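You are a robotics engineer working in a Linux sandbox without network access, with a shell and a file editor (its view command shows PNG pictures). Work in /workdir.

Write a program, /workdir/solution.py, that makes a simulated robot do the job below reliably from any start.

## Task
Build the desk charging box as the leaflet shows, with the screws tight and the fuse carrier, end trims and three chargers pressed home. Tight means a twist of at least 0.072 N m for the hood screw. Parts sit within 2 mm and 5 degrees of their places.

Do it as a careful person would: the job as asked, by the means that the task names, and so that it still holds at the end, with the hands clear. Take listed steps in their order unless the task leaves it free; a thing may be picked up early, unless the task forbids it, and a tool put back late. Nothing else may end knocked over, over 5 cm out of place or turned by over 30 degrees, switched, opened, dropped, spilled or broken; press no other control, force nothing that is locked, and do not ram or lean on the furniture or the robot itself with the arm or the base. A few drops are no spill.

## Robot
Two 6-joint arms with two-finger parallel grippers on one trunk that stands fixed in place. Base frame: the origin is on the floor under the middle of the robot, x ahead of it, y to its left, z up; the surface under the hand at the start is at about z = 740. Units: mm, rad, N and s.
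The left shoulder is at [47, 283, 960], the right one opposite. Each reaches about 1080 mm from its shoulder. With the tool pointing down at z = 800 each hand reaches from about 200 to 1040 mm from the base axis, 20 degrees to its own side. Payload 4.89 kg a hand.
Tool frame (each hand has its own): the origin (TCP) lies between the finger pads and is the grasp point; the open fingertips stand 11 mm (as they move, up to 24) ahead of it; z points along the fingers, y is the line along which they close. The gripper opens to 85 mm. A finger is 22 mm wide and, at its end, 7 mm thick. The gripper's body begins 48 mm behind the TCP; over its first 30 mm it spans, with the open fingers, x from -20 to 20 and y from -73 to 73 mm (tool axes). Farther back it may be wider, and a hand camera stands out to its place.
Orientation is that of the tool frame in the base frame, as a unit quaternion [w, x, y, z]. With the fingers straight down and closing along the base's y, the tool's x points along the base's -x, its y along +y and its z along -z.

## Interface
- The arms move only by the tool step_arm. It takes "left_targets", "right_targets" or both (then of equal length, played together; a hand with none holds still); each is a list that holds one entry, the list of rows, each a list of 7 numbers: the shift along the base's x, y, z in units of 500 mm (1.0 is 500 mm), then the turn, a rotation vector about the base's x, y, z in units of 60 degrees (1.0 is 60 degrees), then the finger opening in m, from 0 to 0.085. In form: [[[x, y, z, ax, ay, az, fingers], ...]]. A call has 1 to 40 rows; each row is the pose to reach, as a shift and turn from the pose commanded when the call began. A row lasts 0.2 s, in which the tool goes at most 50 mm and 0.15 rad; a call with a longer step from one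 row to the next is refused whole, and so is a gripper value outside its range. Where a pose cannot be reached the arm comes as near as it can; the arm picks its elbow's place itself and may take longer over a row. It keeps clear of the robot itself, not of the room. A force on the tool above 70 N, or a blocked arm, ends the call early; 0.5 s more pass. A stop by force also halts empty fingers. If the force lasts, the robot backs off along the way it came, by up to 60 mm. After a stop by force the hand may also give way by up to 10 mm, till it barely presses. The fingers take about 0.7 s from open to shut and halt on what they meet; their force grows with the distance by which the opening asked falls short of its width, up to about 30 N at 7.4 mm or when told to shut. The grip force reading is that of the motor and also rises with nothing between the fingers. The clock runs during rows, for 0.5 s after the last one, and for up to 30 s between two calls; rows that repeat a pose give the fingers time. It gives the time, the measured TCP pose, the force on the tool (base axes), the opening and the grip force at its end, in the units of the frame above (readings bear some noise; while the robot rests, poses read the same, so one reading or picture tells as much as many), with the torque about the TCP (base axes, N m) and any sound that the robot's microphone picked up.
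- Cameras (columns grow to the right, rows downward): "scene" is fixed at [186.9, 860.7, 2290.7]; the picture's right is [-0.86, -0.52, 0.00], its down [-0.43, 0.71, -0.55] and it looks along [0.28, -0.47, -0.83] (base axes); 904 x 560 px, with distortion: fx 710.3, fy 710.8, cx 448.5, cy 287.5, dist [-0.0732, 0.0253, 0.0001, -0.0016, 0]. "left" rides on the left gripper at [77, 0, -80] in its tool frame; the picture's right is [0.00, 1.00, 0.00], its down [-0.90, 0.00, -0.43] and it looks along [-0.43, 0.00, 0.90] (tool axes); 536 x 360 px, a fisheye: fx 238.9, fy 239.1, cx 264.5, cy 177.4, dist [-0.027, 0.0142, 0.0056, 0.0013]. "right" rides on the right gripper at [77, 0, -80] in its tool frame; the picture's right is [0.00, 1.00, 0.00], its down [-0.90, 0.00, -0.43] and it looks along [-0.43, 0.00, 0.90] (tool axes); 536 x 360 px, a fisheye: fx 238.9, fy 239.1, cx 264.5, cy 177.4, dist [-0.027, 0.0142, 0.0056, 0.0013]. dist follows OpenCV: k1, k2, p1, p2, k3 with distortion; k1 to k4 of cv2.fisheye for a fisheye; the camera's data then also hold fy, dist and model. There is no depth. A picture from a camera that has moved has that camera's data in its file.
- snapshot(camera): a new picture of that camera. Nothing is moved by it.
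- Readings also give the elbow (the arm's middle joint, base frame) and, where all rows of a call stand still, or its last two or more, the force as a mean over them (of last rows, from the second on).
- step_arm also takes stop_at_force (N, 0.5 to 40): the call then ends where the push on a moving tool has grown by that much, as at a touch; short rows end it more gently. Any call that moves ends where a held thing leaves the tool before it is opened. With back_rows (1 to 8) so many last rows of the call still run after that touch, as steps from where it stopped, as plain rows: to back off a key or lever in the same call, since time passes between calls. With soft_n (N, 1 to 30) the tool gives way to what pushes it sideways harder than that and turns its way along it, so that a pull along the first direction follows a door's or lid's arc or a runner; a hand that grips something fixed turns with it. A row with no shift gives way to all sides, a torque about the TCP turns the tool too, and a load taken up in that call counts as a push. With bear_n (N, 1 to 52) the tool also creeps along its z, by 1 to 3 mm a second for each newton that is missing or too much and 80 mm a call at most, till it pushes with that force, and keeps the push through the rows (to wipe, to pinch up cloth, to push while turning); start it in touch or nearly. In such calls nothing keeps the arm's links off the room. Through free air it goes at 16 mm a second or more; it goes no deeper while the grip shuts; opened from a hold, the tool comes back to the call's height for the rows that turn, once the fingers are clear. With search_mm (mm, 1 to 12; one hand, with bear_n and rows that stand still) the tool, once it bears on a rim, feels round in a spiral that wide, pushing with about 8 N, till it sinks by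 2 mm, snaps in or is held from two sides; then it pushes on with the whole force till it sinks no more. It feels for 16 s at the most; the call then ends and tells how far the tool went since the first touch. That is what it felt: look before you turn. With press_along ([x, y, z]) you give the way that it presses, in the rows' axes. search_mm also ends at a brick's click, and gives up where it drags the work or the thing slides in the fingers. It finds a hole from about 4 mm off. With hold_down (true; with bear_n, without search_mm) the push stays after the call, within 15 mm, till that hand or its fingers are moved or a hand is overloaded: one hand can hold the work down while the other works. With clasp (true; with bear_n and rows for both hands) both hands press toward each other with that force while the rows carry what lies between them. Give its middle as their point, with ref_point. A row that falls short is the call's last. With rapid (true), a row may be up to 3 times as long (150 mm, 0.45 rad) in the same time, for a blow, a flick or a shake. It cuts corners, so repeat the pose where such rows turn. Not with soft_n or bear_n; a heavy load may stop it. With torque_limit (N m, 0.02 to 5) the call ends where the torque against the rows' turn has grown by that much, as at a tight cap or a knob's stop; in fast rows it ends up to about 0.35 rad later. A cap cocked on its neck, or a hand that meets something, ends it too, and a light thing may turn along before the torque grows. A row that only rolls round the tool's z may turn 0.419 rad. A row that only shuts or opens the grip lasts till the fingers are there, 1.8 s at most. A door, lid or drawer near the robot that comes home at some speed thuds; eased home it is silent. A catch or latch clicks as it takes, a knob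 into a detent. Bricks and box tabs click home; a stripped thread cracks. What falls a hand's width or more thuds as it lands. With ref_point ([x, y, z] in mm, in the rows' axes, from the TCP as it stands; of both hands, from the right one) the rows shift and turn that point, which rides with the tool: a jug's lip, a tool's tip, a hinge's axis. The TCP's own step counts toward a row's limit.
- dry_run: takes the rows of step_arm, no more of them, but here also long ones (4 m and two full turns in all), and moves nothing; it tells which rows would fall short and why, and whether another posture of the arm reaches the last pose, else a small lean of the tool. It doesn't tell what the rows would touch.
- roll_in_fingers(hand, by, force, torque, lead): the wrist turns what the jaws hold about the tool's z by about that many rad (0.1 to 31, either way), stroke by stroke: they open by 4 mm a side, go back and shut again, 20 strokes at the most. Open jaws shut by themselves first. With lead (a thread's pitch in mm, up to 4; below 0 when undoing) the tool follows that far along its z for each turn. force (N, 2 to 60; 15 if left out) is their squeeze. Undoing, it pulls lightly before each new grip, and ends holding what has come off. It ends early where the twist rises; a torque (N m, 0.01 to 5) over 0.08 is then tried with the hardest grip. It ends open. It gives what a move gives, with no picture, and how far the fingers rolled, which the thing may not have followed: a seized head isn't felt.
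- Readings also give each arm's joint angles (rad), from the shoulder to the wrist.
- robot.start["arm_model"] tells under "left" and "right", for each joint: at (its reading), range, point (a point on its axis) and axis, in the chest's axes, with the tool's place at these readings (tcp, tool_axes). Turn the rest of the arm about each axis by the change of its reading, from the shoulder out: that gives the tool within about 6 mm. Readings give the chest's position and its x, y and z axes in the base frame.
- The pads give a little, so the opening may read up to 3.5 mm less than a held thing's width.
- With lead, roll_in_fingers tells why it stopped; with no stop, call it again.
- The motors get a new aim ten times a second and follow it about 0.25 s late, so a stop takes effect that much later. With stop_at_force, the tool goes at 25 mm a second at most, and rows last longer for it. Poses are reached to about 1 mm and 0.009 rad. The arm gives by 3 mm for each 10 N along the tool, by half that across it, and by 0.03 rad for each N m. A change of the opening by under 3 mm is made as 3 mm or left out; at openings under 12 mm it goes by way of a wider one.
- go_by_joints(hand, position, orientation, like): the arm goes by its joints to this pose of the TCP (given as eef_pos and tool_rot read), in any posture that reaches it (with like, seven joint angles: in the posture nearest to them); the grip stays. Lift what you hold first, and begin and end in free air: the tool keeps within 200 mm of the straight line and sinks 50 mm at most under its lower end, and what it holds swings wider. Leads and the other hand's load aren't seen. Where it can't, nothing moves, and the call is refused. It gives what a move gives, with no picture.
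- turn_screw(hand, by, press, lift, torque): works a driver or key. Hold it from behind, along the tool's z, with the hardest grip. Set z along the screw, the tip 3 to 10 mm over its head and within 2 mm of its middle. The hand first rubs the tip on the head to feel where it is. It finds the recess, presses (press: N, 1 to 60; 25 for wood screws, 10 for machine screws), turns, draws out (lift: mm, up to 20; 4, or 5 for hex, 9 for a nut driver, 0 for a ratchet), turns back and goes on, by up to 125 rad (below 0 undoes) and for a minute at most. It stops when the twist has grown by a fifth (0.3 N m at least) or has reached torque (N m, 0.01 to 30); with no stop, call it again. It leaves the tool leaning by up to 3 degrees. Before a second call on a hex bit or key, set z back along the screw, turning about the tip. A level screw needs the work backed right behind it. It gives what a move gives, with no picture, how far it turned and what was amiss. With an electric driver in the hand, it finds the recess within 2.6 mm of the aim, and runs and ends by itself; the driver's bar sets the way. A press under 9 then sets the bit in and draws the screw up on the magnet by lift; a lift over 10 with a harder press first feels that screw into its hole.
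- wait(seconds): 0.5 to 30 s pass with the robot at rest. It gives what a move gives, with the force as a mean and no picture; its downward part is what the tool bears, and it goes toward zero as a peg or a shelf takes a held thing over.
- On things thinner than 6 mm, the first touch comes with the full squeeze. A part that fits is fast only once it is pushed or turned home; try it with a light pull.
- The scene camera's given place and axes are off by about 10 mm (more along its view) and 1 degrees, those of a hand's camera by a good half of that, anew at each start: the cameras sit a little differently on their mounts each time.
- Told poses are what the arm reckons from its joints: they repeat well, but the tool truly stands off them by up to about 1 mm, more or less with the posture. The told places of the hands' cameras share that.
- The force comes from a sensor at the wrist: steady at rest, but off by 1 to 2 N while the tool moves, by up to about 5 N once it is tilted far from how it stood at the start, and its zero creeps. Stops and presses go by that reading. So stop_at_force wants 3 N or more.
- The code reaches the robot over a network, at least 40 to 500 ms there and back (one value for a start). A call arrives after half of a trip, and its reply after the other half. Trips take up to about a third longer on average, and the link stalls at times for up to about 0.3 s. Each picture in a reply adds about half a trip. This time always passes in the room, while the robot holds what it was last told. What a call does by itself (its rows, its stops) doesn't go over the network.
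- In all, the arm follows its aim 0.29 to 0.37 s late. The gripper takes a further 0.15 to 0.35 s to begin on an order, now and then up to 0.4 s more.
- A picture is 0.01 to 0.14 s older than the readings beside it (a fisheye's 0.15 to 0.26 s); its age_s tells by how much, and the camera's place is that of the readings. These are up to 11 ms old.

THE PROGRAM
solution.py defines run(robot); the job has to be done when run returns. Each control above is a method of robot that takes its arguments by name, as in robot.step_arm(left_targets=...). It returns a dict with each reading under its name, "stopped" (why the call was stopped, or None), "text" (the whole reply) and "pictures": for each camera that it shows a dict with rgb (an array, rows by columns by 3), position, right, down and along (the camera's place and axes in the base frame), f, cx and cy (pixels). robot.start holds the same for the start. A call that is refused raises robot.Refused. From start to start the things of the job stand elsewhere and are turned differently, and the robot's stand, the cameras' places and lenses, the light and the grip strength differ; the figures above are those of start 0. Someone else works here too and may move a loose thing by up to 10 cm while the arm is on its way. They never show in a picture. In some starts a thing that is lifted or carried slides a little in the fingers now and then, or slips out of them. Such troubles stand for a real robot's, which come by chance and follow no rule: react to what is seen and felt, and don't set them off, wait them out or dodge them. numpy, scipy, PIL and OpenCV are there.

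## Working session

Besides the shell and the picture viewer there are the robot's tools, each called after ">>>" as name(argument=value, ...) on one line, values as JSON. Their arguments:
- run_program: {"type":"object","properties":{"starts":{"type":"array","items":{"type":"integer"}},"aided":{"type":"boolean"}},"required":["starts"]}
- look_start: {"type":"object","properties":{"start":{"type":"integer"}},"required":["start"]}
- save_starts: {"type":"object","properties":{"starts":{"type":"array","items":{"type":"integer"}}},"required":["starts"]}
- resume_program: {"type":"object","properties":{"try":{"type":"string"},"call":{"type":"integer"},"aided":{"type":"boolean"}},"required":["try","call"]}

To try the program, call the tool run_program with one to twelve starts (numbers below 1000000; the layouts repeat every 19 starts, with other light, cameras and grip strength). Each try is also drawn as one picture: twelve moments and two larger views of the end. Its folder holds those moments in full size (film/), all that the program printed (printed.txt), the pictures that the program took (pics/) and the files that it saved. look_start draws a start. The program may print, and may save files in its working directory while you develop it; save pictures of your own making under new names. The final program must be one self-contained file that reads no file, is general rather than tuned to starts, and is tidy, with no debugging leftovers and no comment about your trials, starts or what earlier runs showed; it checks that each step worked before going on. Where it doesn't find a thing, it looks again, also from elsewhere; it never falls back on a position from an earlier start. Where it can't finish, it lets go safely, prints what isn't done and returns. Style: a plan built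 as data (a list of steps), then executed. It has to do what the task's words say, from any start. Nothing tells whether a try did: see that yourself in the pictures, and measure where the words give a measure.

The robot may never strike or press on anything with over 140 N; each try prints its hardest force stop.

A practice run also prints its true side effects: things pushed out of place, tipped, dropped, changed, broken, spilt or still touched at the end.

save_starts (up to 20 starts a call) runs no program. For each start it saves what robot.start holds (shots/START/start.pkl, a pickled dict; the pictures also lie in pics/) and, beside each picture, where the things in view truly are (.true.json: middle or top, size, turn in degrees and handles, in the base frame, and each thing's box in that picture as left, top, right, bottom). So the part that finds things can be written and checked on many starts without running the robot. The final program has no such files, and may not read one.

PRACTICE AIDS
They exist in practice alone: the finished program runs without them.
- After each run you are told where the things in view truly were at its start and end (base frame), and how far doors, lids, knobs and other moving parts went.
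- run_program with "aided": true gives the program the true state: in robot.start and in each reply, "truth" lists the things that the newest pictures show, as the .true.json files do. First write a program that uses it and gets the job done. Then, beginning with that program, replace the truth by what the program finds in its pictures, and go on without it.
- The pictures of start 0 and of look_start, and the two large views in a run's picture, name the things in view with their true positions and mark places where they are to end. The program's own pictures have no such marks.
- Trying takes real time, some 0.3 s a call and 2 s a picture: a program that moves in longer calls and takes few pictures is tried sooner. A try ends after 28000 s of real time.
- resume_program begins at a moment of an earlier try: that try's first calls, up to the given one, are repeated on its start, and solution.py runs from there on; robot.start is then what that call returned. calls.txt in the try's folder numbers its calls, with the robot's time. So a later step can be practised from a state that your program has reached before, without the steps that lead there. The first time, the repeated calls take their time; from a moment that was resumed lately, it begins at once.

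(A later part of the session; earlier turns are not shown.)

```bash
cd /workdir; cat src/i_cell.py src/j_eyes.py
```

```text
# ---------------------------------------------------------------- the work place

@dataclass(eq=False)
class Thing:
    kind: str
    place: np.ndarray
    seat: np.ndarray = None     # its pose on the foot, once it is fitted
    views: list = field(default_factory=list)
    lost: bool = False

    @property
    def shape(self):
        return SHAPES[self.kind]

    @property
    def centre(self):
        return carry(self.place, self.shape.middle)


class Cell:
    """Both arms, what is known of the things round them, and safe ways to move and to look."""

    def __init__(self, robot):
        self.robot = robot
        self.left, self.right = self.arms = Arm(robot, "left"), Arm(robot, "right")
        self.things = []
        self.front = 450.0
        self.room = Boxes.spanning([(0, 2000, -1500, 1500, TABLE - 100, TABLE)])

    def other(self, arm):
        return self.right if arm is self.left else self.left

    def holder(self, thing):
        return next((arm for arm in self.arms if arm.held is thing), None)

    def all(self, kind):
        return [thing for thing in self.things if thing.kind == kind]

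    def one(self, kind):
        if not self.all(kind):
            raise Trouble(f"the {kind} was not found")
        return self.all(kind)[0]

    def lying(self, *without):
        return [thing for thing in self.things if thing not in (*without, self.left.held, self.right.held) and not thing.lost]

    def obstacles(self, *without):
        return Boxes.union([self.room, *[t.shape.bulk.at(t.place) for t in self.lying(*without)]])

    def screens(self, *without):
        """What may hide a thing from a camera."""
        return Boxes.union([t.shape.boxes.at(t.place) for t in self.lying(*without)])

    def posture_fits(self, arm, tool, obstacles, margin=6.0):
        joints = arm.solve(tool)
        return joints is not None and arm.links(joints).clearance(obstacles, margin + 1) > margin

    # ---- moving

    def home(self, arm):
        return shift(400, 420 if arm is self.left else -320, 1090) @ DOWN

    def raised(self, arm, tool, height):
        """The pose at this height, drawn in toward the shoulder as far as reach demands."""
        lifted = moved(tool, Z * max(0.0, height - tool[2, 3]))
        inward = unit((arm.base - tool[:3, 3]) * (1, 1, 0))
        for distance in range(0, 200, 20):
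            joints = arm.solve(moved(lifted, distance * inward))
            if joints is not None:
                return joints
        return None

    def routes(self, arm, goal):
        yield []
        home = arm.solve(self.home(arm))
        for through_home, height in itertools.product((False, True), (850, 890, 940, 1000, 1070, 1140)):
            first, last = self.raised(arm, arm.tool, height), self.raised(arm, goal, height)
            if through_home:
                yield [first, home, last]
            else:
                yield from ([first], [last], [first, last])
        for distance, inward, height in itertools.product((0, 50), (0, 100, 200), (900, 1020, 1120)):
            first, last = (self.raised(arm, moved(back(tool, distance), -inward * X), height) for tool in (arm.tool, goal))
            yield [arm.solve(back(arm.tool, distance)), first, last, arm.solve(back(goal, distance))]

    def route(self, arm, goal, margin):
        """Rows of a way to the goal that keeps clear of everything, or None."""
        start, end = arm.solve(arm.tool), arm.solve(goal)
        start = arm.joints if start is None else start
        if end is None:
            return None
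        obstacles = Boxes.union([self.obstacles(), self.other(arm).body()])
        hand = Boxes.union([hand_boxes(arm.opening), arm.load()])
        if arm.held is None:
            hand = Boxes.union([hand, finger_boxes(arm.asked)])

        def room(joints):
            return Boxes.union([hand.at(arm.forward(joints)), arm.links(joints)]).clearance(obstacles, margin)

        ends = [(arm.forward(joints), room(joints) - 1.5) for joints in (start, end)]

        def is_clear(joints):
            tool = arm.forward(joints)
            return room(joints) >= min(margin, *[free + 0.12 * sum(gap(tool, at)) for at, free in ends])

        for vias in self.routes(arm, goal):
            if any(via is None for via in vias):
                continue
            stops = [start, *vias, end]
            legs = [arm.sweep(a, b) for a, b in zip(stops, stops[1:])]
            rows = [start, *itertools.chain(*legs)]
            if all(is_clear(a + (b - a) * share) for share in (1, 0.33, 0.67) for a, b in zip(rows, rows[1:])):
                return [arm.forward(joints) for leg in legs for joints in (*leg, leg[-1])]
        return None

    def park(self, arm):
        if gap(arm.tool, self.home(arm))[0] > 20:
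            self.go(arm, self.home(arm), alone=False)

    def go(self, arm, goal, alone=True):
        if alone:
            self.park(self.other(arm))
        for _ in range(3):
            rows = self.route(arm, goal, 20.0) or self.route(arm, goal, 7.0)
            if rows is None:
                raise NoWay(f"no clear way for the {arm.name} arm")
            stopped = arm.send([*arm.line(arm.tool, rows[0])[:-1], *rows])
            if stopped and "force" in stopped:
                raise Trouble(f"the {arm.name} arm met something on its way")
            if gap(arm.tool, goal)[0] < 4 and gap(arm.tool, goal)[1] < 2:
                return
        raise Trouble(f"the {arm.name} arm does not get to its goal")

    # ---- looking

    def picture(self, arm):
        picture = self.robot.snapshot(camera=arm.name)["pictures"][arm.name]
        axes = Rotation.from_matrix(np.column_stack([picture[key] for key in ("right", "down", "along")])).as_matrix()
        tool = pose(axes @ MOUNT[:3, :3].T, arm.tool[:3, 3])
        other = self.other(arm)
        screens = Boxes.union([gripper_boxes(arm.opening).grown(0.7).at(tool),
                               hand_boxes(other.opening).grown(1.5).at(other.tool), other.links(other.joints)])
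        view = View(picture, tool, arm.mount, arm.white, screens)
        view.arm, view.picture = arm, picture
        return view

    def outlooks(self, arm, point, distance, avoid=()):
        """Tool poses that show a point well from about this distance, the handiest first."""
        obstacles, screens = self.obstacles(), Boxes.union([self.room, self.screens()])
        screens = screens.only(screens.distances(point)[0] > 12)
        hand = Boxes.union([hand_boxes(max(arm.opening, arm.asked)), arm.load()])
        sight = arm.mount[:3, :3] @ unit((0, -0.16, 1))
        ring = point + 22 * np.array([X, Y, -X, -Y, 0 * Z])
        trials = []
        for yaw, pitch, stretch in itertools.product(range(0, 360, 30), (0, 15, -15, -30), (1, 1.3)):
            tool = turn(Z, yaw) @ turn(Y, pitch) @ DOWN
            eye = point - tool[:3, :3] @ sight * distance * stretch
            tool[:3, 3] = eye - tool[:3, :3] @ arm.mount[:3, 3]
            joints = arm.solve(tool)
            if joints is None:
                continue
            apart = min([np.degrees(np.arccos(np.clip(unit(eye - point) @ unit(seen - point), -1, 1))) for seen in avoid] + [45])
            effort = abs(joints - arm.joints) @ (0.6, 0.3, 0.2, 0.3, 0.3, 0.25)
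            cost = effort + (45 - apart) / 14 + 3 * (stretch - 1) + abs(pitch + 8) / 60 + 3 * screens.hide(eye, ring).mean()
            trials.append((cost, tool, joints))
        for cost, tool, joints in sorted(trials, key=lambda trial: trial[0]):
            if Boxes.union([hand.at(tool), arm.links(joints)]).clearance(obstacles, 15) > 12:
                yield cost, tool

    def watcher(self, point):
        """The free hand on the point's side."""
        free = [arm for arm in self.arms if arm.held is None] or list(self.arms)
        return min(free, key=lambda arm: np.linalg.norm(point - arm.base) - 60 * (gap(arm.tool, self.home(arm))[0] > 20))

    def look(self, point, distance=155.0, avoid=(), arm=None):
        arm = arm or self.watcher(point)
        if arm.held is None:
            arm.asked = OPEN
        for _, tool in itertools.islice(self.outlooks(arm, np.asarray(point, float), distance, avoid), 6):
            self.park(self.other(arm))
            if self.route(arm, tool, 7.0):
                self.go(arm, tool)
                return self.picture(arm)
        raise Trouble("no place to look from")

    def look_round(self, point, count=2, distance=155.0, arm=None):
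        arm, views = arm or self.watcher(point), []
        while len(views) < count:
            views.append(self.look(point, distance, [view.eye for view in views], arm))
        return views


# ---------------------------------------------------------------- measuring things

ON_TABLE = (5, 5, 0.1, 0.0005, 0.0005, 0.05)
TRUSTED = {"screw": 0.7}


def trusted(kind):
    """The support from which a thing counts as seen."""
    return TRUSTED.get(kind, 0.4)


@functools.cache
def assembly(members):
    return Shape.joined([(SHAPES[kind], offset) for kind, offset in members])


class Eyes(Cell):
    """Measures things from close by."""

    def fitted(self):
        return [thing for thing in self.things if thing.seat is not None]

    def place_box(self, place):
        self.one("foot").place = place
        for thing in self.fitted():
            thing.place = place @ thing.seat

    def measure_box(self, views, others=None):
        """Fits the foot and all that is on it to the views. Tells whether they show it about where it was."""
        foot = self.one("foot")
        members = [(thing.kind, tuple(thing.seat[:3, 3])) for thing in self.fitted() if thing.kind != "screw"]
        shape = assembly((("foot", (0, 0, 0)), *members))
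        along = np.clip(carry(inverse(foot.place), np.mean([view.tool[:3, 3] for view in views], axis=0))[0], -140, 140)
        moves = displacements(foot.place @ shift(along), steps(9, 1.5), steps(9, 1.5), [0], Z, steps(2, 2))
        others = Boxes.union([others or Boxes(), self.screens(foot, *self.fitted())])
        score, place = hunt(shape, foot.place, views, others, moves, ON_TABLE)
        log("  box %.2f" % score, rel(foot.place, place))
        if score > trusted("foot"):
            self.place_box(place)
        return score > trusted("foot")

    def adjust(self, thing, views, others, slack, reach=6.0):
        """Support and pose of a thing that lies within a few mm of where it is thought to be."""
        if thing.kind == "screw":
            return fit_screw(thing.place, glints(thing.centre, 14, views, others), slack, blurs=(2, 1.2, 0.5, 0.1))
        moves = displacements(shift(*thing.centre), *[steps(min(reach, 2 * free), 1.5) for free in slack[:3]])
        return hunt(thing.shape, thing.place, views, others, moves, slack)

    def recognise(self, kind, place, views, others):
        """Support and pose of a thing of this kind near the place, in whatever attitude."""
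        shape = SHAPES[kind]
        if kind == "screw":
            return search_screw(carry(place, shape.middle), views, others)
        moves = displacements(shift(*carry(place, shape.middle)), steps(9, 1.5), steps(9, 1.5), [0], Z, steps(2, 2))
        found = hunt(shape, place, views, others, moves, FREE if shape.radius < 50 else (5, 5, 2, 0.02, 0.02, 0.1))
        if shape.radius > 50:
            return found
        searched = search(shape, carry(found[1] if found[0] > 0.3 else place, shape.middle), views, others)
        return found if found[0] > 1.05 * searched[0] else searched

    def examine(self, thing):
        """Finds out exactly how a thing lies, and where it went if it is no longer there."""
        arm = self.watcher(thing.centre)
        thing.views = self.look_round(thing.centre, 2, 125 if thing.kind == "screw" else 155, arm)
        score, place = self.recognise(thing.kind, thing.place, thing.views, self.screens(thing))
        log("examine", thing.kind, "%.2f" % score, desc(place))
        if score < trusted(thing.kind):
            raise Trouble(f"the {thing.kind} is not there")
        thing.place = place

    def confirm(self, thing, view):
        """Checks from the hand that is about to take a thing that it is still there."""
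        others = self.screens(thing)
        score, place = self.adjust(thing, [view], others, (2, 2, 0.5, 0.01, 0.01, 0.05))
        log("  confirm %.2f" % score, rel(thing.place, place))
        if score < 0.6 * trusted(thing.kind):
            raise Trouble(f"the {thing.kind} has been moved")
        thing.place = place
```

```bash
cd /workdir; cat src/k_hands.py src/m_fitter.py src/n_screwer.py
```

```text
# ---------------------------------------------------------------- taking, handing over and setting down

IN_FINGERS = (4, 0.2, 4, 0.01, 0.1, 0.01)
ATTITUDES = np.array([pose(rotation) for rotation in Rotation.random(1500, random_state=0).as_matrix()])


@dataclass(eq=False)
class Pick:
    arm: Arm
    grasp: Grasp
    play: float                 # how far each finger stands off while the hand is open
    cost: float
    target: np.ndarray = None   # where the thing is to be set down


def awkwardness(arm, tool):
    joints = arm.solve(tool)
    return (180 - tilt(tool)) / 90 + 0.05 * abs(joints[5]) + 0.3 * (abs(joints[5]) > 2.7) + max(0.0, 0.4 - joints[2])


def cheapest(picks):
    return sorted((pick for pick in picks if pick), key=lambda pick: pick.cost)


class Hands(Eyes):
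    """Picks things up, passes them from hand to hand and sets them down."""

    def pick_with(self, arm, grasp, place, obstacles):
        """The way to take a thing that lies at this place with this grasp, or None."""
        tool = place @ grasp.tool
        if tilt(tool) < 105 or not all(self.posture_fits(arm, way, obstacles) for way in (tool, back(tool, 35))):
            return None
        for play in (7.0, 4.5, 3.0):
            room = swept_hand(grasp.width, play).at(moved(tool, grasp.grounded * 1.5 * Z)).clearance(obstacles, 5)
            if room > 1.5:
                return Pick(arm, grasp, play, grasp.cost + awkwardness(arm, tool) + (7 - play) / 12 + (5 - room) / 12)
        return None

    def hold_with(self, arm, grasp, target, obstacles):
        """The way to set a thing down at the target with this grasp, or None."""
        tool = target @ grasp.tool
        ways = tool, moved(tool, 45 * Z), back(tool, 35)
        if tilt(tool) < 105 or not all(self.posture_fits(arm, way, obstacles) for way in ways):
            return None
        for play in (4.0, 2.5):
            if swept_hand(grasp.width, play).at(tool).clearance(obstacles, 5) > 1.2:
                return Pick(arm, grasp, play, grasp.cost + awkwardness(arm, tool) + (4 - play) / 10, target)
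        return None

    def picks(self, thing, obstacles=None):
        obstacles = obstacles or self.obstacles(thing)
        if thing.kind == "screw":
            grasps = head_grasps() if tilt(thing.place) < 30 else screw_grasps(thing.place)
        else:
            grasps = grasps_of(thing.kind)
        return cheapest(self.pick_with(arm, grasp, thing.place, obstacles) for arm in self.arms for grasp in grasps)

    def holds(self, thing, ways):
        """Of these pairs of grasp and target, those that a hand can manage."""
        obstacles = self.obstacles(thing)
        return cheapest(self.hold_with(arm, grasp, target, obstacles) for arm in self.arms for grasp, target in ways)

    def close_on(self, thing, pick):
        arm, grasp = pick.arm, pick.grasp
        tool = thing.place @ grasp.tool
        nearest = carry(inverse(tool) @ thing.place, thing.shape.bulk.corners())[..., 2].min()
        near = back(tool, min(max(0.0, finger_reach(grasp.width) - nearest) + 6, gap(arm.tool, tool)[0]))
        stopped = arm.slide(near)
        if not stopped:
            arm.settle(near, tool[:3, 2], 0.5 if thing.kind == "screw" else 0.8)
            stopped = arm.feel(back(tool, -6.0 * grasp.grounded), pace=1.5 if thing.kind == "screw" else 5)
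        if stopped and gap(arm.tool, tool)[0] > (4.5 if grasp.grounded else 2.5):
            self.back_out(arm, 45)
            raise Trouble(f"the fingers met something on their way to the {thing.kind}")
        if grasp.grounded:
            arm.bear(8)
        off = (inverse(tool) @ arm.tool)[:3, 3]
        arm.fingers(0)
        if not arm.holds(grasp.width):
            arm.fingers(grasp.width + 2 * pick.play)
            self.back_out(arm, 45)
            raise Trouble(f"the fingers did not close on the {thing.kind}")
        arm.held, arm.grip, arm.width = thing, grasp.tool @ shift(off[0], 0, off[2]), grasp.width
        thing.seat = None

    def take(self, thing, pick):
        arm = pick.arm
        log("take", thing.kind, arm.name, pick.grasp.width, desc(pick.grasp.tool), pick.play)
        arm.asked = min(OPEN, pick.grasp.width + 2 * pick.play)
        tool, obstacles = thing.place @ pick.grasp.tool, self.obstacles(thing)
        ways = (35,) if thing.kind == "screw" else (65, 50, 35)
        self.go(arm, next(back(tool, d) for d in ways if d == 35 or self.posture_fits(arm, back(tool, d), obstacles)))
        self.confirm(thing, self.picture(arm))
        self.close_on(thing, pick)
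        self.lift(arm, 75 if thing.kind == "driver" else 35)
        self.check_hold(arm)

    def lift(self, arm, height):
        joints = self.raised(arm, arm.tool, arm.tool[2, 3] + height)
        if joints is not None:
            arm.slide(arm.forward(joints), pace=15)

    def check_hold(self, arm, view=None):
        """Makes sure that the thing is still in the fingers, and finds how it sits there."""
        thing, view = arm.held, view or self.picture(arm)
        place = view.tool @ inverse(arm.grip)
        if thing.kind == "screw":
            seen = glints(carry(place, (0, 0, 8)), 14, [view], None)
            score, place = fit_screw(place, seen, (2, 0.2, 0.3, 0.002, 0.002, 0.002), view.tool)
        elif thing.kind == "driver":
            place = refine(thing.shape, place, [view], None, (4, 2, 4, 0.03, 0.1, 0.03), view.tool, (12, 8, 5, 3, 2, 1.5, 1.5))
            score = support(thing.shape, place, [view])
        else:
            pads = view.tool @ shift(z=finger_reach(arm.width) - 10)
            moves = displacements(pads, steps(9, 1.5), [0], steps(9, 1.5) + 3, Y, steps(12, 4))
            score, place = hunt(thing.shape, place, [view], None, moves, IN_FINGERS, view.tool)
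        log("  in hand %.2f" % score, rel(view.tool @ inverse(arm.grip), place))
        if score > 0.3:
            arm.grip = inverse(place) @ view.tool

    def let_go(self, arm, play):
        thing, arm.held = arm.held, None
        thing.place, thing.views = arm.tool @ inverse(arm.grip), []
        arm.fingers(arm.width + 2 * play)
        self.back_out(arm, 40)

    def back_out(self, arm, distance):
        for way in (distance, 0.75 * distance, 0.5 * distance):
            if arm.solve(back(arm.tool, way)) is not None:
                return arm.slide(back(arm.tool, way), pace=20)
        return self.lift(arm, distance)

    # ---- from hand to hand

    def meeting(self, thing, giver, grasp, taker):
        """A pose of the thing at which both hands can hold it, or None."""
        held, wanted = grasp.tool, taker.grasp.tool
        giving = Boxes.union([hand_boxes(grasp.width), swept_hand(grasp.width, 4)]).at(held)
        if giving.clearance(swept_hand(taker.grasp.width, 5).at(wanted), 5) < 1.5:
            return None
        obstacles, trials = self.obstacles(thing), []
        pointing = np.array([(ATTITUDES @ tool)[:, :3, 2] for tool in (held, wanted)])
        facing = (pointing[0] - pointing[1])[:, 1] * giver.sign
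        for attitude, x in itertools.product(ATTITUDES[(pointing[..., 2].max(0) < 0.42) & (facing > -0.2)], (480, 600)):
            place = moved(attitude, (x, 0, 1000)) @ shift(*-thing.shape.middle)
            tools = (giver, place @ held), (taker.arm, place @ wanted)
            postures = [arm.solve(tool) for arm, tool in tools]
            if all(joints is not None for joints in postures):
                cost = sum(((180 - tilt(tool)) / 90) ** 2 + 0.3 * (joints[4] - np.pi / 2) ** 2 + 0.03 * joints[5] ** 2
                           for (_, tool), joints in zip(tools, postures))
                trials.append((cost, place, tools, postures))
        for _, place, tools, postures in sorted(trials, key=lambda trial: trial[0])[:60]:
            links = [arm.links(joints) for (arm, _), joints in zip(tools, postures)]
            hands = [hand_boxes(OPEN).at(tool) for _, tool in tools]
            if (links[0].clearance(links[1], 60) > 45
                    and all(a.clearance(b, 30) > 20 for a, b in zip(links, hands[::-1]))
                    and Boxes.union([*hands, thing.shape.bulk.at(place)]).clearance(obstacles) > 25
                    and all(self.posture_fits(arm, back(tool, d), obstacles, 20) for arm, tool in tools for d in (0, 80))):
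                return place
        return None

    def hand_over(self, giver, taker, place):
        thing, arm = giver.held, taker.arm
        log("hand over to", taker.grasp.width, desc(taker.grasp.tool), "at", desc(place))
        self.go(giver, place @ giver.grip)
        self.check_hold(giver)
        thing.place = giver.tool @ inverse(giver.grip)
        arm.asked = min(OPEN, taker.grasp.width + 10)
        tool, views = thing.place @ taker.grasp.tool, []
        roll = -50 * np.sign(arm.solve(tool)[5] + 1e-6)
        for way in (back(tool, 60) @ turn(Z, roll), back(tool, 60), back(tool, 25))[:3 if thing.kind == "screw" else 2]:
            try:
                self.go(arm, way, alone=False)
            except NoWay:
                continue
            views.append(self.picture(arm))
        score, seen = self.adjust(thing, views, None, (3, 3, 3, 0.03, 0.03, 0.03))
        log("  taker sees %.2f" % score, rel(thing.place, seen))
        if score < 0.3 or gap(arm.tool, tool)[0] > 70:
            raise Trouble(f"the other hand does not get at the {thing.kind}")
        thing.place = seen
        self.close_on(thing, Pick(arm, taker.grasp, 5.0, 0.0))
        giver.held = None
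        giver.fingers(giver.width + 8)
        self.back_out(giver, 70)
        self.check_hold(arm)

    # ---- getting a thing into the right hold

    def fetch(self, thing, holds):
        """Gets the thing into a hand by one of these holds. Gives that hold."""
        if not holds:
            raise Trouble(f"no hand has room to set the {thing.kind} in its place")
        for _ in range(4):
            self.examine(thing)
            obstacles = self.obstacles(thing)
            direct = [(self.pick_with(hold.arm, hold.grasp, thing.place, obstacles), hold) for hold in holds]
            direct = [(pick, hold) for pick, hold in direct if pick]
            if direct:
                pick, hold = min(direct, key=lambda pair: pair[0].cost + pair[1].cost)
                self.take(thing, pick)
                return hold
            picks = self.picks(thing)
            pairs = [(pick, hold) for pick in picks[:80] for hold in holds[:60] if pick.arm is not hold.arm]
            for pick, hold in sorted(pairs, key=lambda pair: pair[0].cost + pair[1].cost)[:1500]:
                place = self.meeting(thing, pick.arm, pick.grasp, hold)
                if place is not None:
                    self.take(thing, pick)
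                    self.hand_over(pick.arm, hold, place)
                    return hold
            self.free_up(thing, picks)
        raise Trouble(f"the {thing.kind} cannot be got into a useful hold")

    def free_up(self, thing, picks):
        """Moves the thing to a free spot or, where no finger gets at it, moves a part that is in the way."""
        if not picks:
            near = sorted((other for other in self.lying(thing) if other.seat is None and other.kind in PARTS),
                          key=lambda other: other.shape.bulk.at(other.place).distances(thing.centre).min())[:3]
            blocker = next((other for other in near if self.picks(thing, self.obstacles(thing, other))), None)
            if blocker is None:
                raise Trouble(f"the fingers do not get at the {thing.kind}")
            self.examine(blocker)
            thing, picks = blocker, self.picks(blocker)
        for pick in picks[:12]:
            if self.parking(thing, pick.arm, pick.grasp):
                self.take(thing, pick)
                return self.set_aside(pick.arm)
        raise Trouble(f"there is no way to move the {thing.kind} aside")

    def parking(self, thing, arm, grasp):
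        """A hold that lays the thing on a free part of the table, upright if that can be, or None."""
        obstacles = self.obstacles(thing)
        standing = obstacles.only(obstacles.corners()[..., 2].max(1) > TABLE + 1)
        spots = grid(np.arange(self.front + 70, 900, 30), np.arange(-540, 541, 30), [TABLE + 10]).reshape(-1, 3)
        room = standing.distances(spots).min(1)
        handy = np.linalg.norm(spots - (560, -300 * arm.sign, TABLE), axis=1) + 4 * np.maximum(0, 110 - room)
        spots = spots[room > 65][np.argsort(handy[room > 65])]
        if thing.kind == "screw":
            rests = [DOWN @ inverse(grasp.tool) if abs(grasp.slant - 90) < 45 else turn(Y, 120)]
        else:
            rests = sorted(map(pose, CUBE_TURNS), key=lambda rest: 30 * (tilt(rest) > 1) - tilt(rest @ grasp.tool))
            rests = [rest for rest in rests if tilt(rest @ grasp.tool) > 115
                     and abs(rest[2, :3]) @ (thing.shape.high - thing.shape.low) < 60]
        for rest, spot, yaw in itertools.product(rests[:8], spots[:40:2], (0, 90, -90, 180)):
            target = turn(Z, yaw - heading(rest @ grasp.tool @ inverse(DOWN))) @ pose(rest[:3, :3])
            corners = thing.shape.bulk.at(target).corners().reshape(-1, 3)
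            target[:3, 3] = (*(spot - corners.mean(0))[:2], TABLE + 1.5 * grasp.grounded - corners[:, 2].min())
            if thing.shape.bulk.at(target).clearance(standing, 40) > 35:
                hold = self.hold_with(arm, grasp, target, obstacles)
                if hold:
                    return hold
        return None

    def set_aside(self, arm):
        thing = arm.held
        hold = self.parking(thing, arm, Grasp(arm.grip, arm.width, 0.0, thing.kind == "screw"))
        if hold is None:
            raise Trouble(f"there is no free spot for the {thing.kind}")
        log("set aside", thing.kind, desc(hold.target))
        tool = hold.target @ arm.grip
        self.go(arm, moved(tool, 30 * Z))
        arm.feel(moved(tool, -8 * Z), pace=4)
        self.let_go(arm, hold.play)


# ---------------------------------------------------------------- putting parts in their places

class Fitter(Hands):
    """Sets parts on the foot and presses them home."""

    def seat_place(self, seat, mate, view, carried):
        """Where a seat is, going by the whole box and then by the part that takes the new one."""
        if not self.measure_box([view], carried):
            raise Trouble("the box is not where it was")
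        if mate is None:
            return self.one("foot").place @ seat
        others = Boxes.union([self.screens(mate), carried])
        place = refine(mate.shape, mate.place, [view], others, (1, 1, 0.1, 0.001, 0.001, 0.01), reaches=(2, 1.5))
        log("  mate", rel(mate.place, place))
        return place @ inverse(mate.seat) @ seat

    def aim(self, arm, seat, mate, height):
        """Brings the held part to this height over its seat. Gives the tool's pose for the seat."""
        for attempt in range(4):
            view = self.picture(arm)
            self.check_hold(arm, view)
            carried = arm.held.shape.boxes.at(view.tool @ inverse(arm.grip))
            goal = self.seat_place(seat, mate, view, carried) @ arm.grip
            distance = gap(arm.tool, moved(goal, height * Z))[0]
            arm.settle(moved(goal, height * Z))
            if attempt and distance < 1.5:
                break
        return goal

    def lower(self, arm, goal, stiff):
        """Lowers the held part until it rests; a push fit is pushed in. Gives how far it stands above its seat."""
        arm.feel(moved(goal, -4 * Z))
        log("  touch", (arm.tool - goal)[:3, 3].round(1))
        for force in (8, 16, 24, 32) if stiff else (8,):
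            arm.bear(force)
            log("  bear", force, (arm.tool - goal)[:3, 3].round(1), arm.force)
        return arm.tool[2, 3] - goal[2, 3]

    def fit(self, thing, seat, mate, depth, stiff):
        foot = self.one("foot")
        ways = [(grasp, foot.place @ seat @ twin) for grasp in grasps_of(thing.kind) if grasp.slant < 31
                for twin in thing.shape.twins]
        hold = self.fetch(thing, self.holds(thing, ways))
        arm, turned = hold.arm, inverse(foot.place) @ hold.target
        self.go(arm, moved(hold.target @ arm.grip, (depth + 22) * Z))
        goal = self.aim(arm, turned, mate, depth + 3)
        self.lower(arm, goal, stiff)
        self.let_go(arm, hold.play)
        thing.seat = seat

    def press(self, thing, force, spot=(0, 0)):
        """Presses on a part's top with the shut fingers. Gives how far the top stands above where it belongs."""
        top = self.one("foot").place @ thing.seat @ shift(*spot, thing.shape.high[2])
        ways = [Grasp(turn(Z, yaw) @ shift(z=finger_reach(0)) @ DOWN, 0.0, 0.0) for yaw in range(0, 360, 90)]
        holds = cheapest(self.hold_with(arm, way, moved(top, 2 * Z), self.obstacles(thing)) for arm in self.arms for way in ways)
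        if not holds:
            raise Trouble(f"no hand gets at the {thing.kind} to press it")
        arm, tool = holds[0].arm, top @ holds[0].grasp.tool
        arm.asked = 0.0
        self.go(arm, moved(tool, 25 * Z))
        arm.feel(moved(tool, -3 * Z), pace=3)
        log("  press touch", (arm.tool - tool)[:3, 3].round(1))
        arm.send([arm.tool] * 15, bear_n=force)
        height = arm.tool[2, 3] - tool[2, 3]
        log("  pressed", (arm.tool - tool)[:3, 3].round(1), arm.force)
        self.back_out(arm, 40)
        return height


# ---------------------------------------------------------------- screws and driver

HOOD_TOP = FLOOR + 39
SCREW_STARTED, SCREW_HOME = 6.0, 12.0   # depths of a screw's tip under the hood's top
BIT_TIP, STAND_TOP = 5.5, 70.0
TIGHT = 0.072


class Screwer(Fitter):
    """Starts the screws with the fingers and tightens them with the driver."""

    def find_hole(self, hole, radius, views, others):
        spot = dark_spot(hole, radius, views, others)
        log("  hole", None if spot is None else (spot - hole[:3, 3]).round(1))
        return hole if spot is None else pose(hole[:3, :3], spot)

    def look_past(self, arm):
        """A picture from the hand that holds a thing, and what that thing hides in it."""
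        view = self.picture(arm)
        self.check_hold(arm, view)
        return [view], arm.held.shape.boxes.at(view.tool @ inverse(arm.grip)).grown(0.5)

    def stir(self, arm, radius):
        """Under a light push, moves the held screw round in small circles and rolls it to and fro."""
        axis, angles = arm.tool @ inverse(arm.grip), np.linspace(0, 4 * np.pi, 17)
        circles = [moved(about(axis, turn(Z, 20 * np.sin(a / 2))) @ arm.tool, radius * np.array([np.cos(a), np.sin(a), 0]))
                   for a in angles]
        arm.bear(4, [*circles, arm.tool, arm.tool])

    def start_screw(self, screw, seat):
        """Stands a screw in its hole, far enough in for it to stay upright."""
        foot, mouth = self.one("foot"), shift(*seat[:2, 3], HOOD_TOP)
        started = mouth @ shift(z=-7)
        outward = 90 * np.sign(seat[1, 3])
        ways = [(grasp, foot.place @ started @ turn(Z, outward - np.degrees(np.arctan2(*grasp.tool[1::-1, 3]))))
                for grasp in head_grasps()]
        hold = self.fetch(screw, self.holds(screw, ways))
        arm, attitude = hold.arm, pose((inverse(foot.place) @ hold.target)[:3, :3])

        def tool_for(point):
            return moved(foot.place @ attitude, point - foot.place[:3, 3]) @ arm.grip

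        self.go(arm, tool_for(carry(foot.place @ mouth, 14 * Z)))
        views, carried = self.look_past(arm)
        if not self.measure_box(views, carried):
            raise Trouble("the box is not where it was")
        hole = self.find_hole(foot.place @ mouth, 2.8, views, carried)
        beside = carry(hole, (0, 7.5 * np.sign(seat[1, 3]), 0))
        arm.slide(tool_for(beside + 5 * Z), pace=10)
        if not arm.feel(tool_for(beside - 4 * Z), pace=1):
            raise Trouble("the screw's tip does not find the hood")
        log("  probe", (arm.tool - tool_for(beside))[:3, 3].round(1))
        arm.grip = shift(z=(arm.tool - tool_for(beside))[2, 3]) @ arm.grip
        for _ in range(4):
            arm.send([*arm.line(arm.tool, moved(arm.tool, 8 * Z), 4), tool_for(carry(hole, 9 * Z))])
            hole = self.find_hole(hole, 2.8, *self.look_past(arm))
            goal = tool_for(hole[:3, 3])
            arm.settle(moved(goal, 2 * Z), within=0.5)
            arm.feel(moved(goal, -11 * Z), pace=1)
            log("  touch", (arm.tool - goal)[:3, 3].round(1))
            for radius in (1.2, 1.8):
                if goal[2, 3] - arm.tool[2, 3] < SCREW_STARTED:
                    self.stir(arm, radius)
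                    log("  stirred", (arm.tool - goal)[:3, 3].round(1), arm.force)
            if goal[2, 3] - arm.tool[2, 3] > SCREW_STARTED:
                self.let_go(arm, 3.0)
                screw.seat = started
                return
        raise Trouble("the screw does not go into its hole")

    # ---- the driver

    def driving(self, arm, grip, screw):
        """The handiest pose of the driver with its tip on the hood's top at this screw, or None."""
        obstacles, trials = self.obstacles(self.one("driver")), []
        for yaw in range(0, 360, 15):
            place = flat(*screw.place[:2, 3], TABLE + HOOD_TOP - BIT_TIP, yaw)
            tools = place @ grip, moved(place @ grip, 40 * Z)
            if (all(self.posture_fits(arm, tool, obstacles, 15) for tool in tools)
                    and hand_boxes(OPEN).at(tools[0]).clearance(obstacles) > 15):
                joints = arm.solve(tools[1])
                trials.append((abs(joints[2] - 1.5) + abs(joints[4] - np.pi / 2) + 0.3 * abs(joints[5]), place))
        return min(trials, key=lambda trial: trial[0])[1] if trials else None

    def take_driver(self, screws):
        holds = [Pick(arm, grasp, 7.0, grasp.cost) for arm in self.arms for grasp in driver_grasps()
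                 if all(self.driving(arm, grasp.tool, screw) is not None for screw in screws)]
        return self.fetch(self.one("driver"), holds).arm

    def tighten(self, screw, seat):
        """Runs a started screw home. The driver starts when it is pushed and clicks when the screw is tight."""
        arm = self.holder(self.one("driver"))
        place = self.driving(arm, arm.grip, screw)
        if place is None:
            raise Trouble("the driver does not reach the screw")
        self.go(arm, moved(place, 38 * Z) @ arm.grip)
        views, carried = self.look_past(arm)
        if not self.measure_box(views, carried):
            raise Trouble("the box is not where it was")
        score, found = fit_screw(screw.place, glints(carry(screw.place, 13 * Z), 10, views, carried), (3, 3, 0.01, 1e-3, 1e-3, 1e-3))
        log("  head %.2f" % score, rel(screw.place, found))
        place[:2, 3] = found[:2, 3]
        arm.slide(moved(place, 14 * Z) @ arm.grip, pace=8)
        self.check_hold(arm)
        arm.settle(moved(place, 14 * Z) @ arm.grip)
        goal, idle = place @ arm.grip, arm.torque[2]
        arm.feel(moved(goal, -2 * Z), pace=1)
        log("  touch", (arm.tool - goal)[:3, 3].round(1))
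        for _ in range(6):
            arm.bear(14)
            log("  drive", (arm.tool - goal)[:3, 3].round(1), arm.force, arm.torque[2] - idle)
            if "click" in arm.text:
                break
        tight = arm.torque[2] - idle > TIGHT and arm.tool[2, 3] - goal[2, 3] < 2.5
        self.draw_out(arm, idle)
        if not tight:
            raise Trouble("the screw did not come tight")
        screw.seat = seat

    def draw_out(self, arm, idle):
        """Takes the push and then the twist off the bit, so that it leaves the screw without lifting the box."""
        arm.slide(moved(arm.tool, 0.3 * Z))
        log("  eased", arm.force, arm.torque[2] - idle)
        for _ in range(8):
            if arm.torque[2] - idle < 0.04:
                break
            arm.send([about(arm.tool @ inverse(arm.grip), turn(Z, 0.7)) @ arm.tool] * 2)
            log("  untwist", arm.force, arm.torque[2] - idle)
        arm.slide(moved(arm.tool, 6 * Z), pace=1)
        log("  out", arm.force, arm.torque[2] - idle)
        arm.slide(moved(arm.tool, 20 * Z), pace=10)

    def put_driver_back(self, home):
        driver, stand = self.one("driver"), self.one("stand")
        arm = self.holder(driver)
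        depth = STAND_TOP - BIT_TIP
        self.go(arm, moved(stand.place @ home, (depth + 12) * Z) @ arm.grip)
        views, carried = self.look_past(arm)
        others = Boxes.union([self.screens(stand), carried])
        moves = displacements(stand.place, steps(9, 1.5), steps(9, 1.5), [0], Z, steps(2, 2))
        score, place = hunt(stand.shape, stand.place, views, others, moves, ON_TABLE)
        log("  stand %.2f" % score, rel(stand.place, place))
        stand.place = place
        hole = self.find_hole(stand.place @ shift(z=STAND_TOP), 4.0, views, carried)
        goal = hole @ shift(z=-STAND_TOP) @ pose(home[:3, :3]) @ arm.grip
        arm.settle(moved(goal, (depth + 4) * Z))
        arm.feel(moved(goal, -4 * Z), pace=3)
        log("  touch", (arm.tool - goal)[:3, 3].round(1), arm.force)
        self.let_go(arm, 7.0)
```

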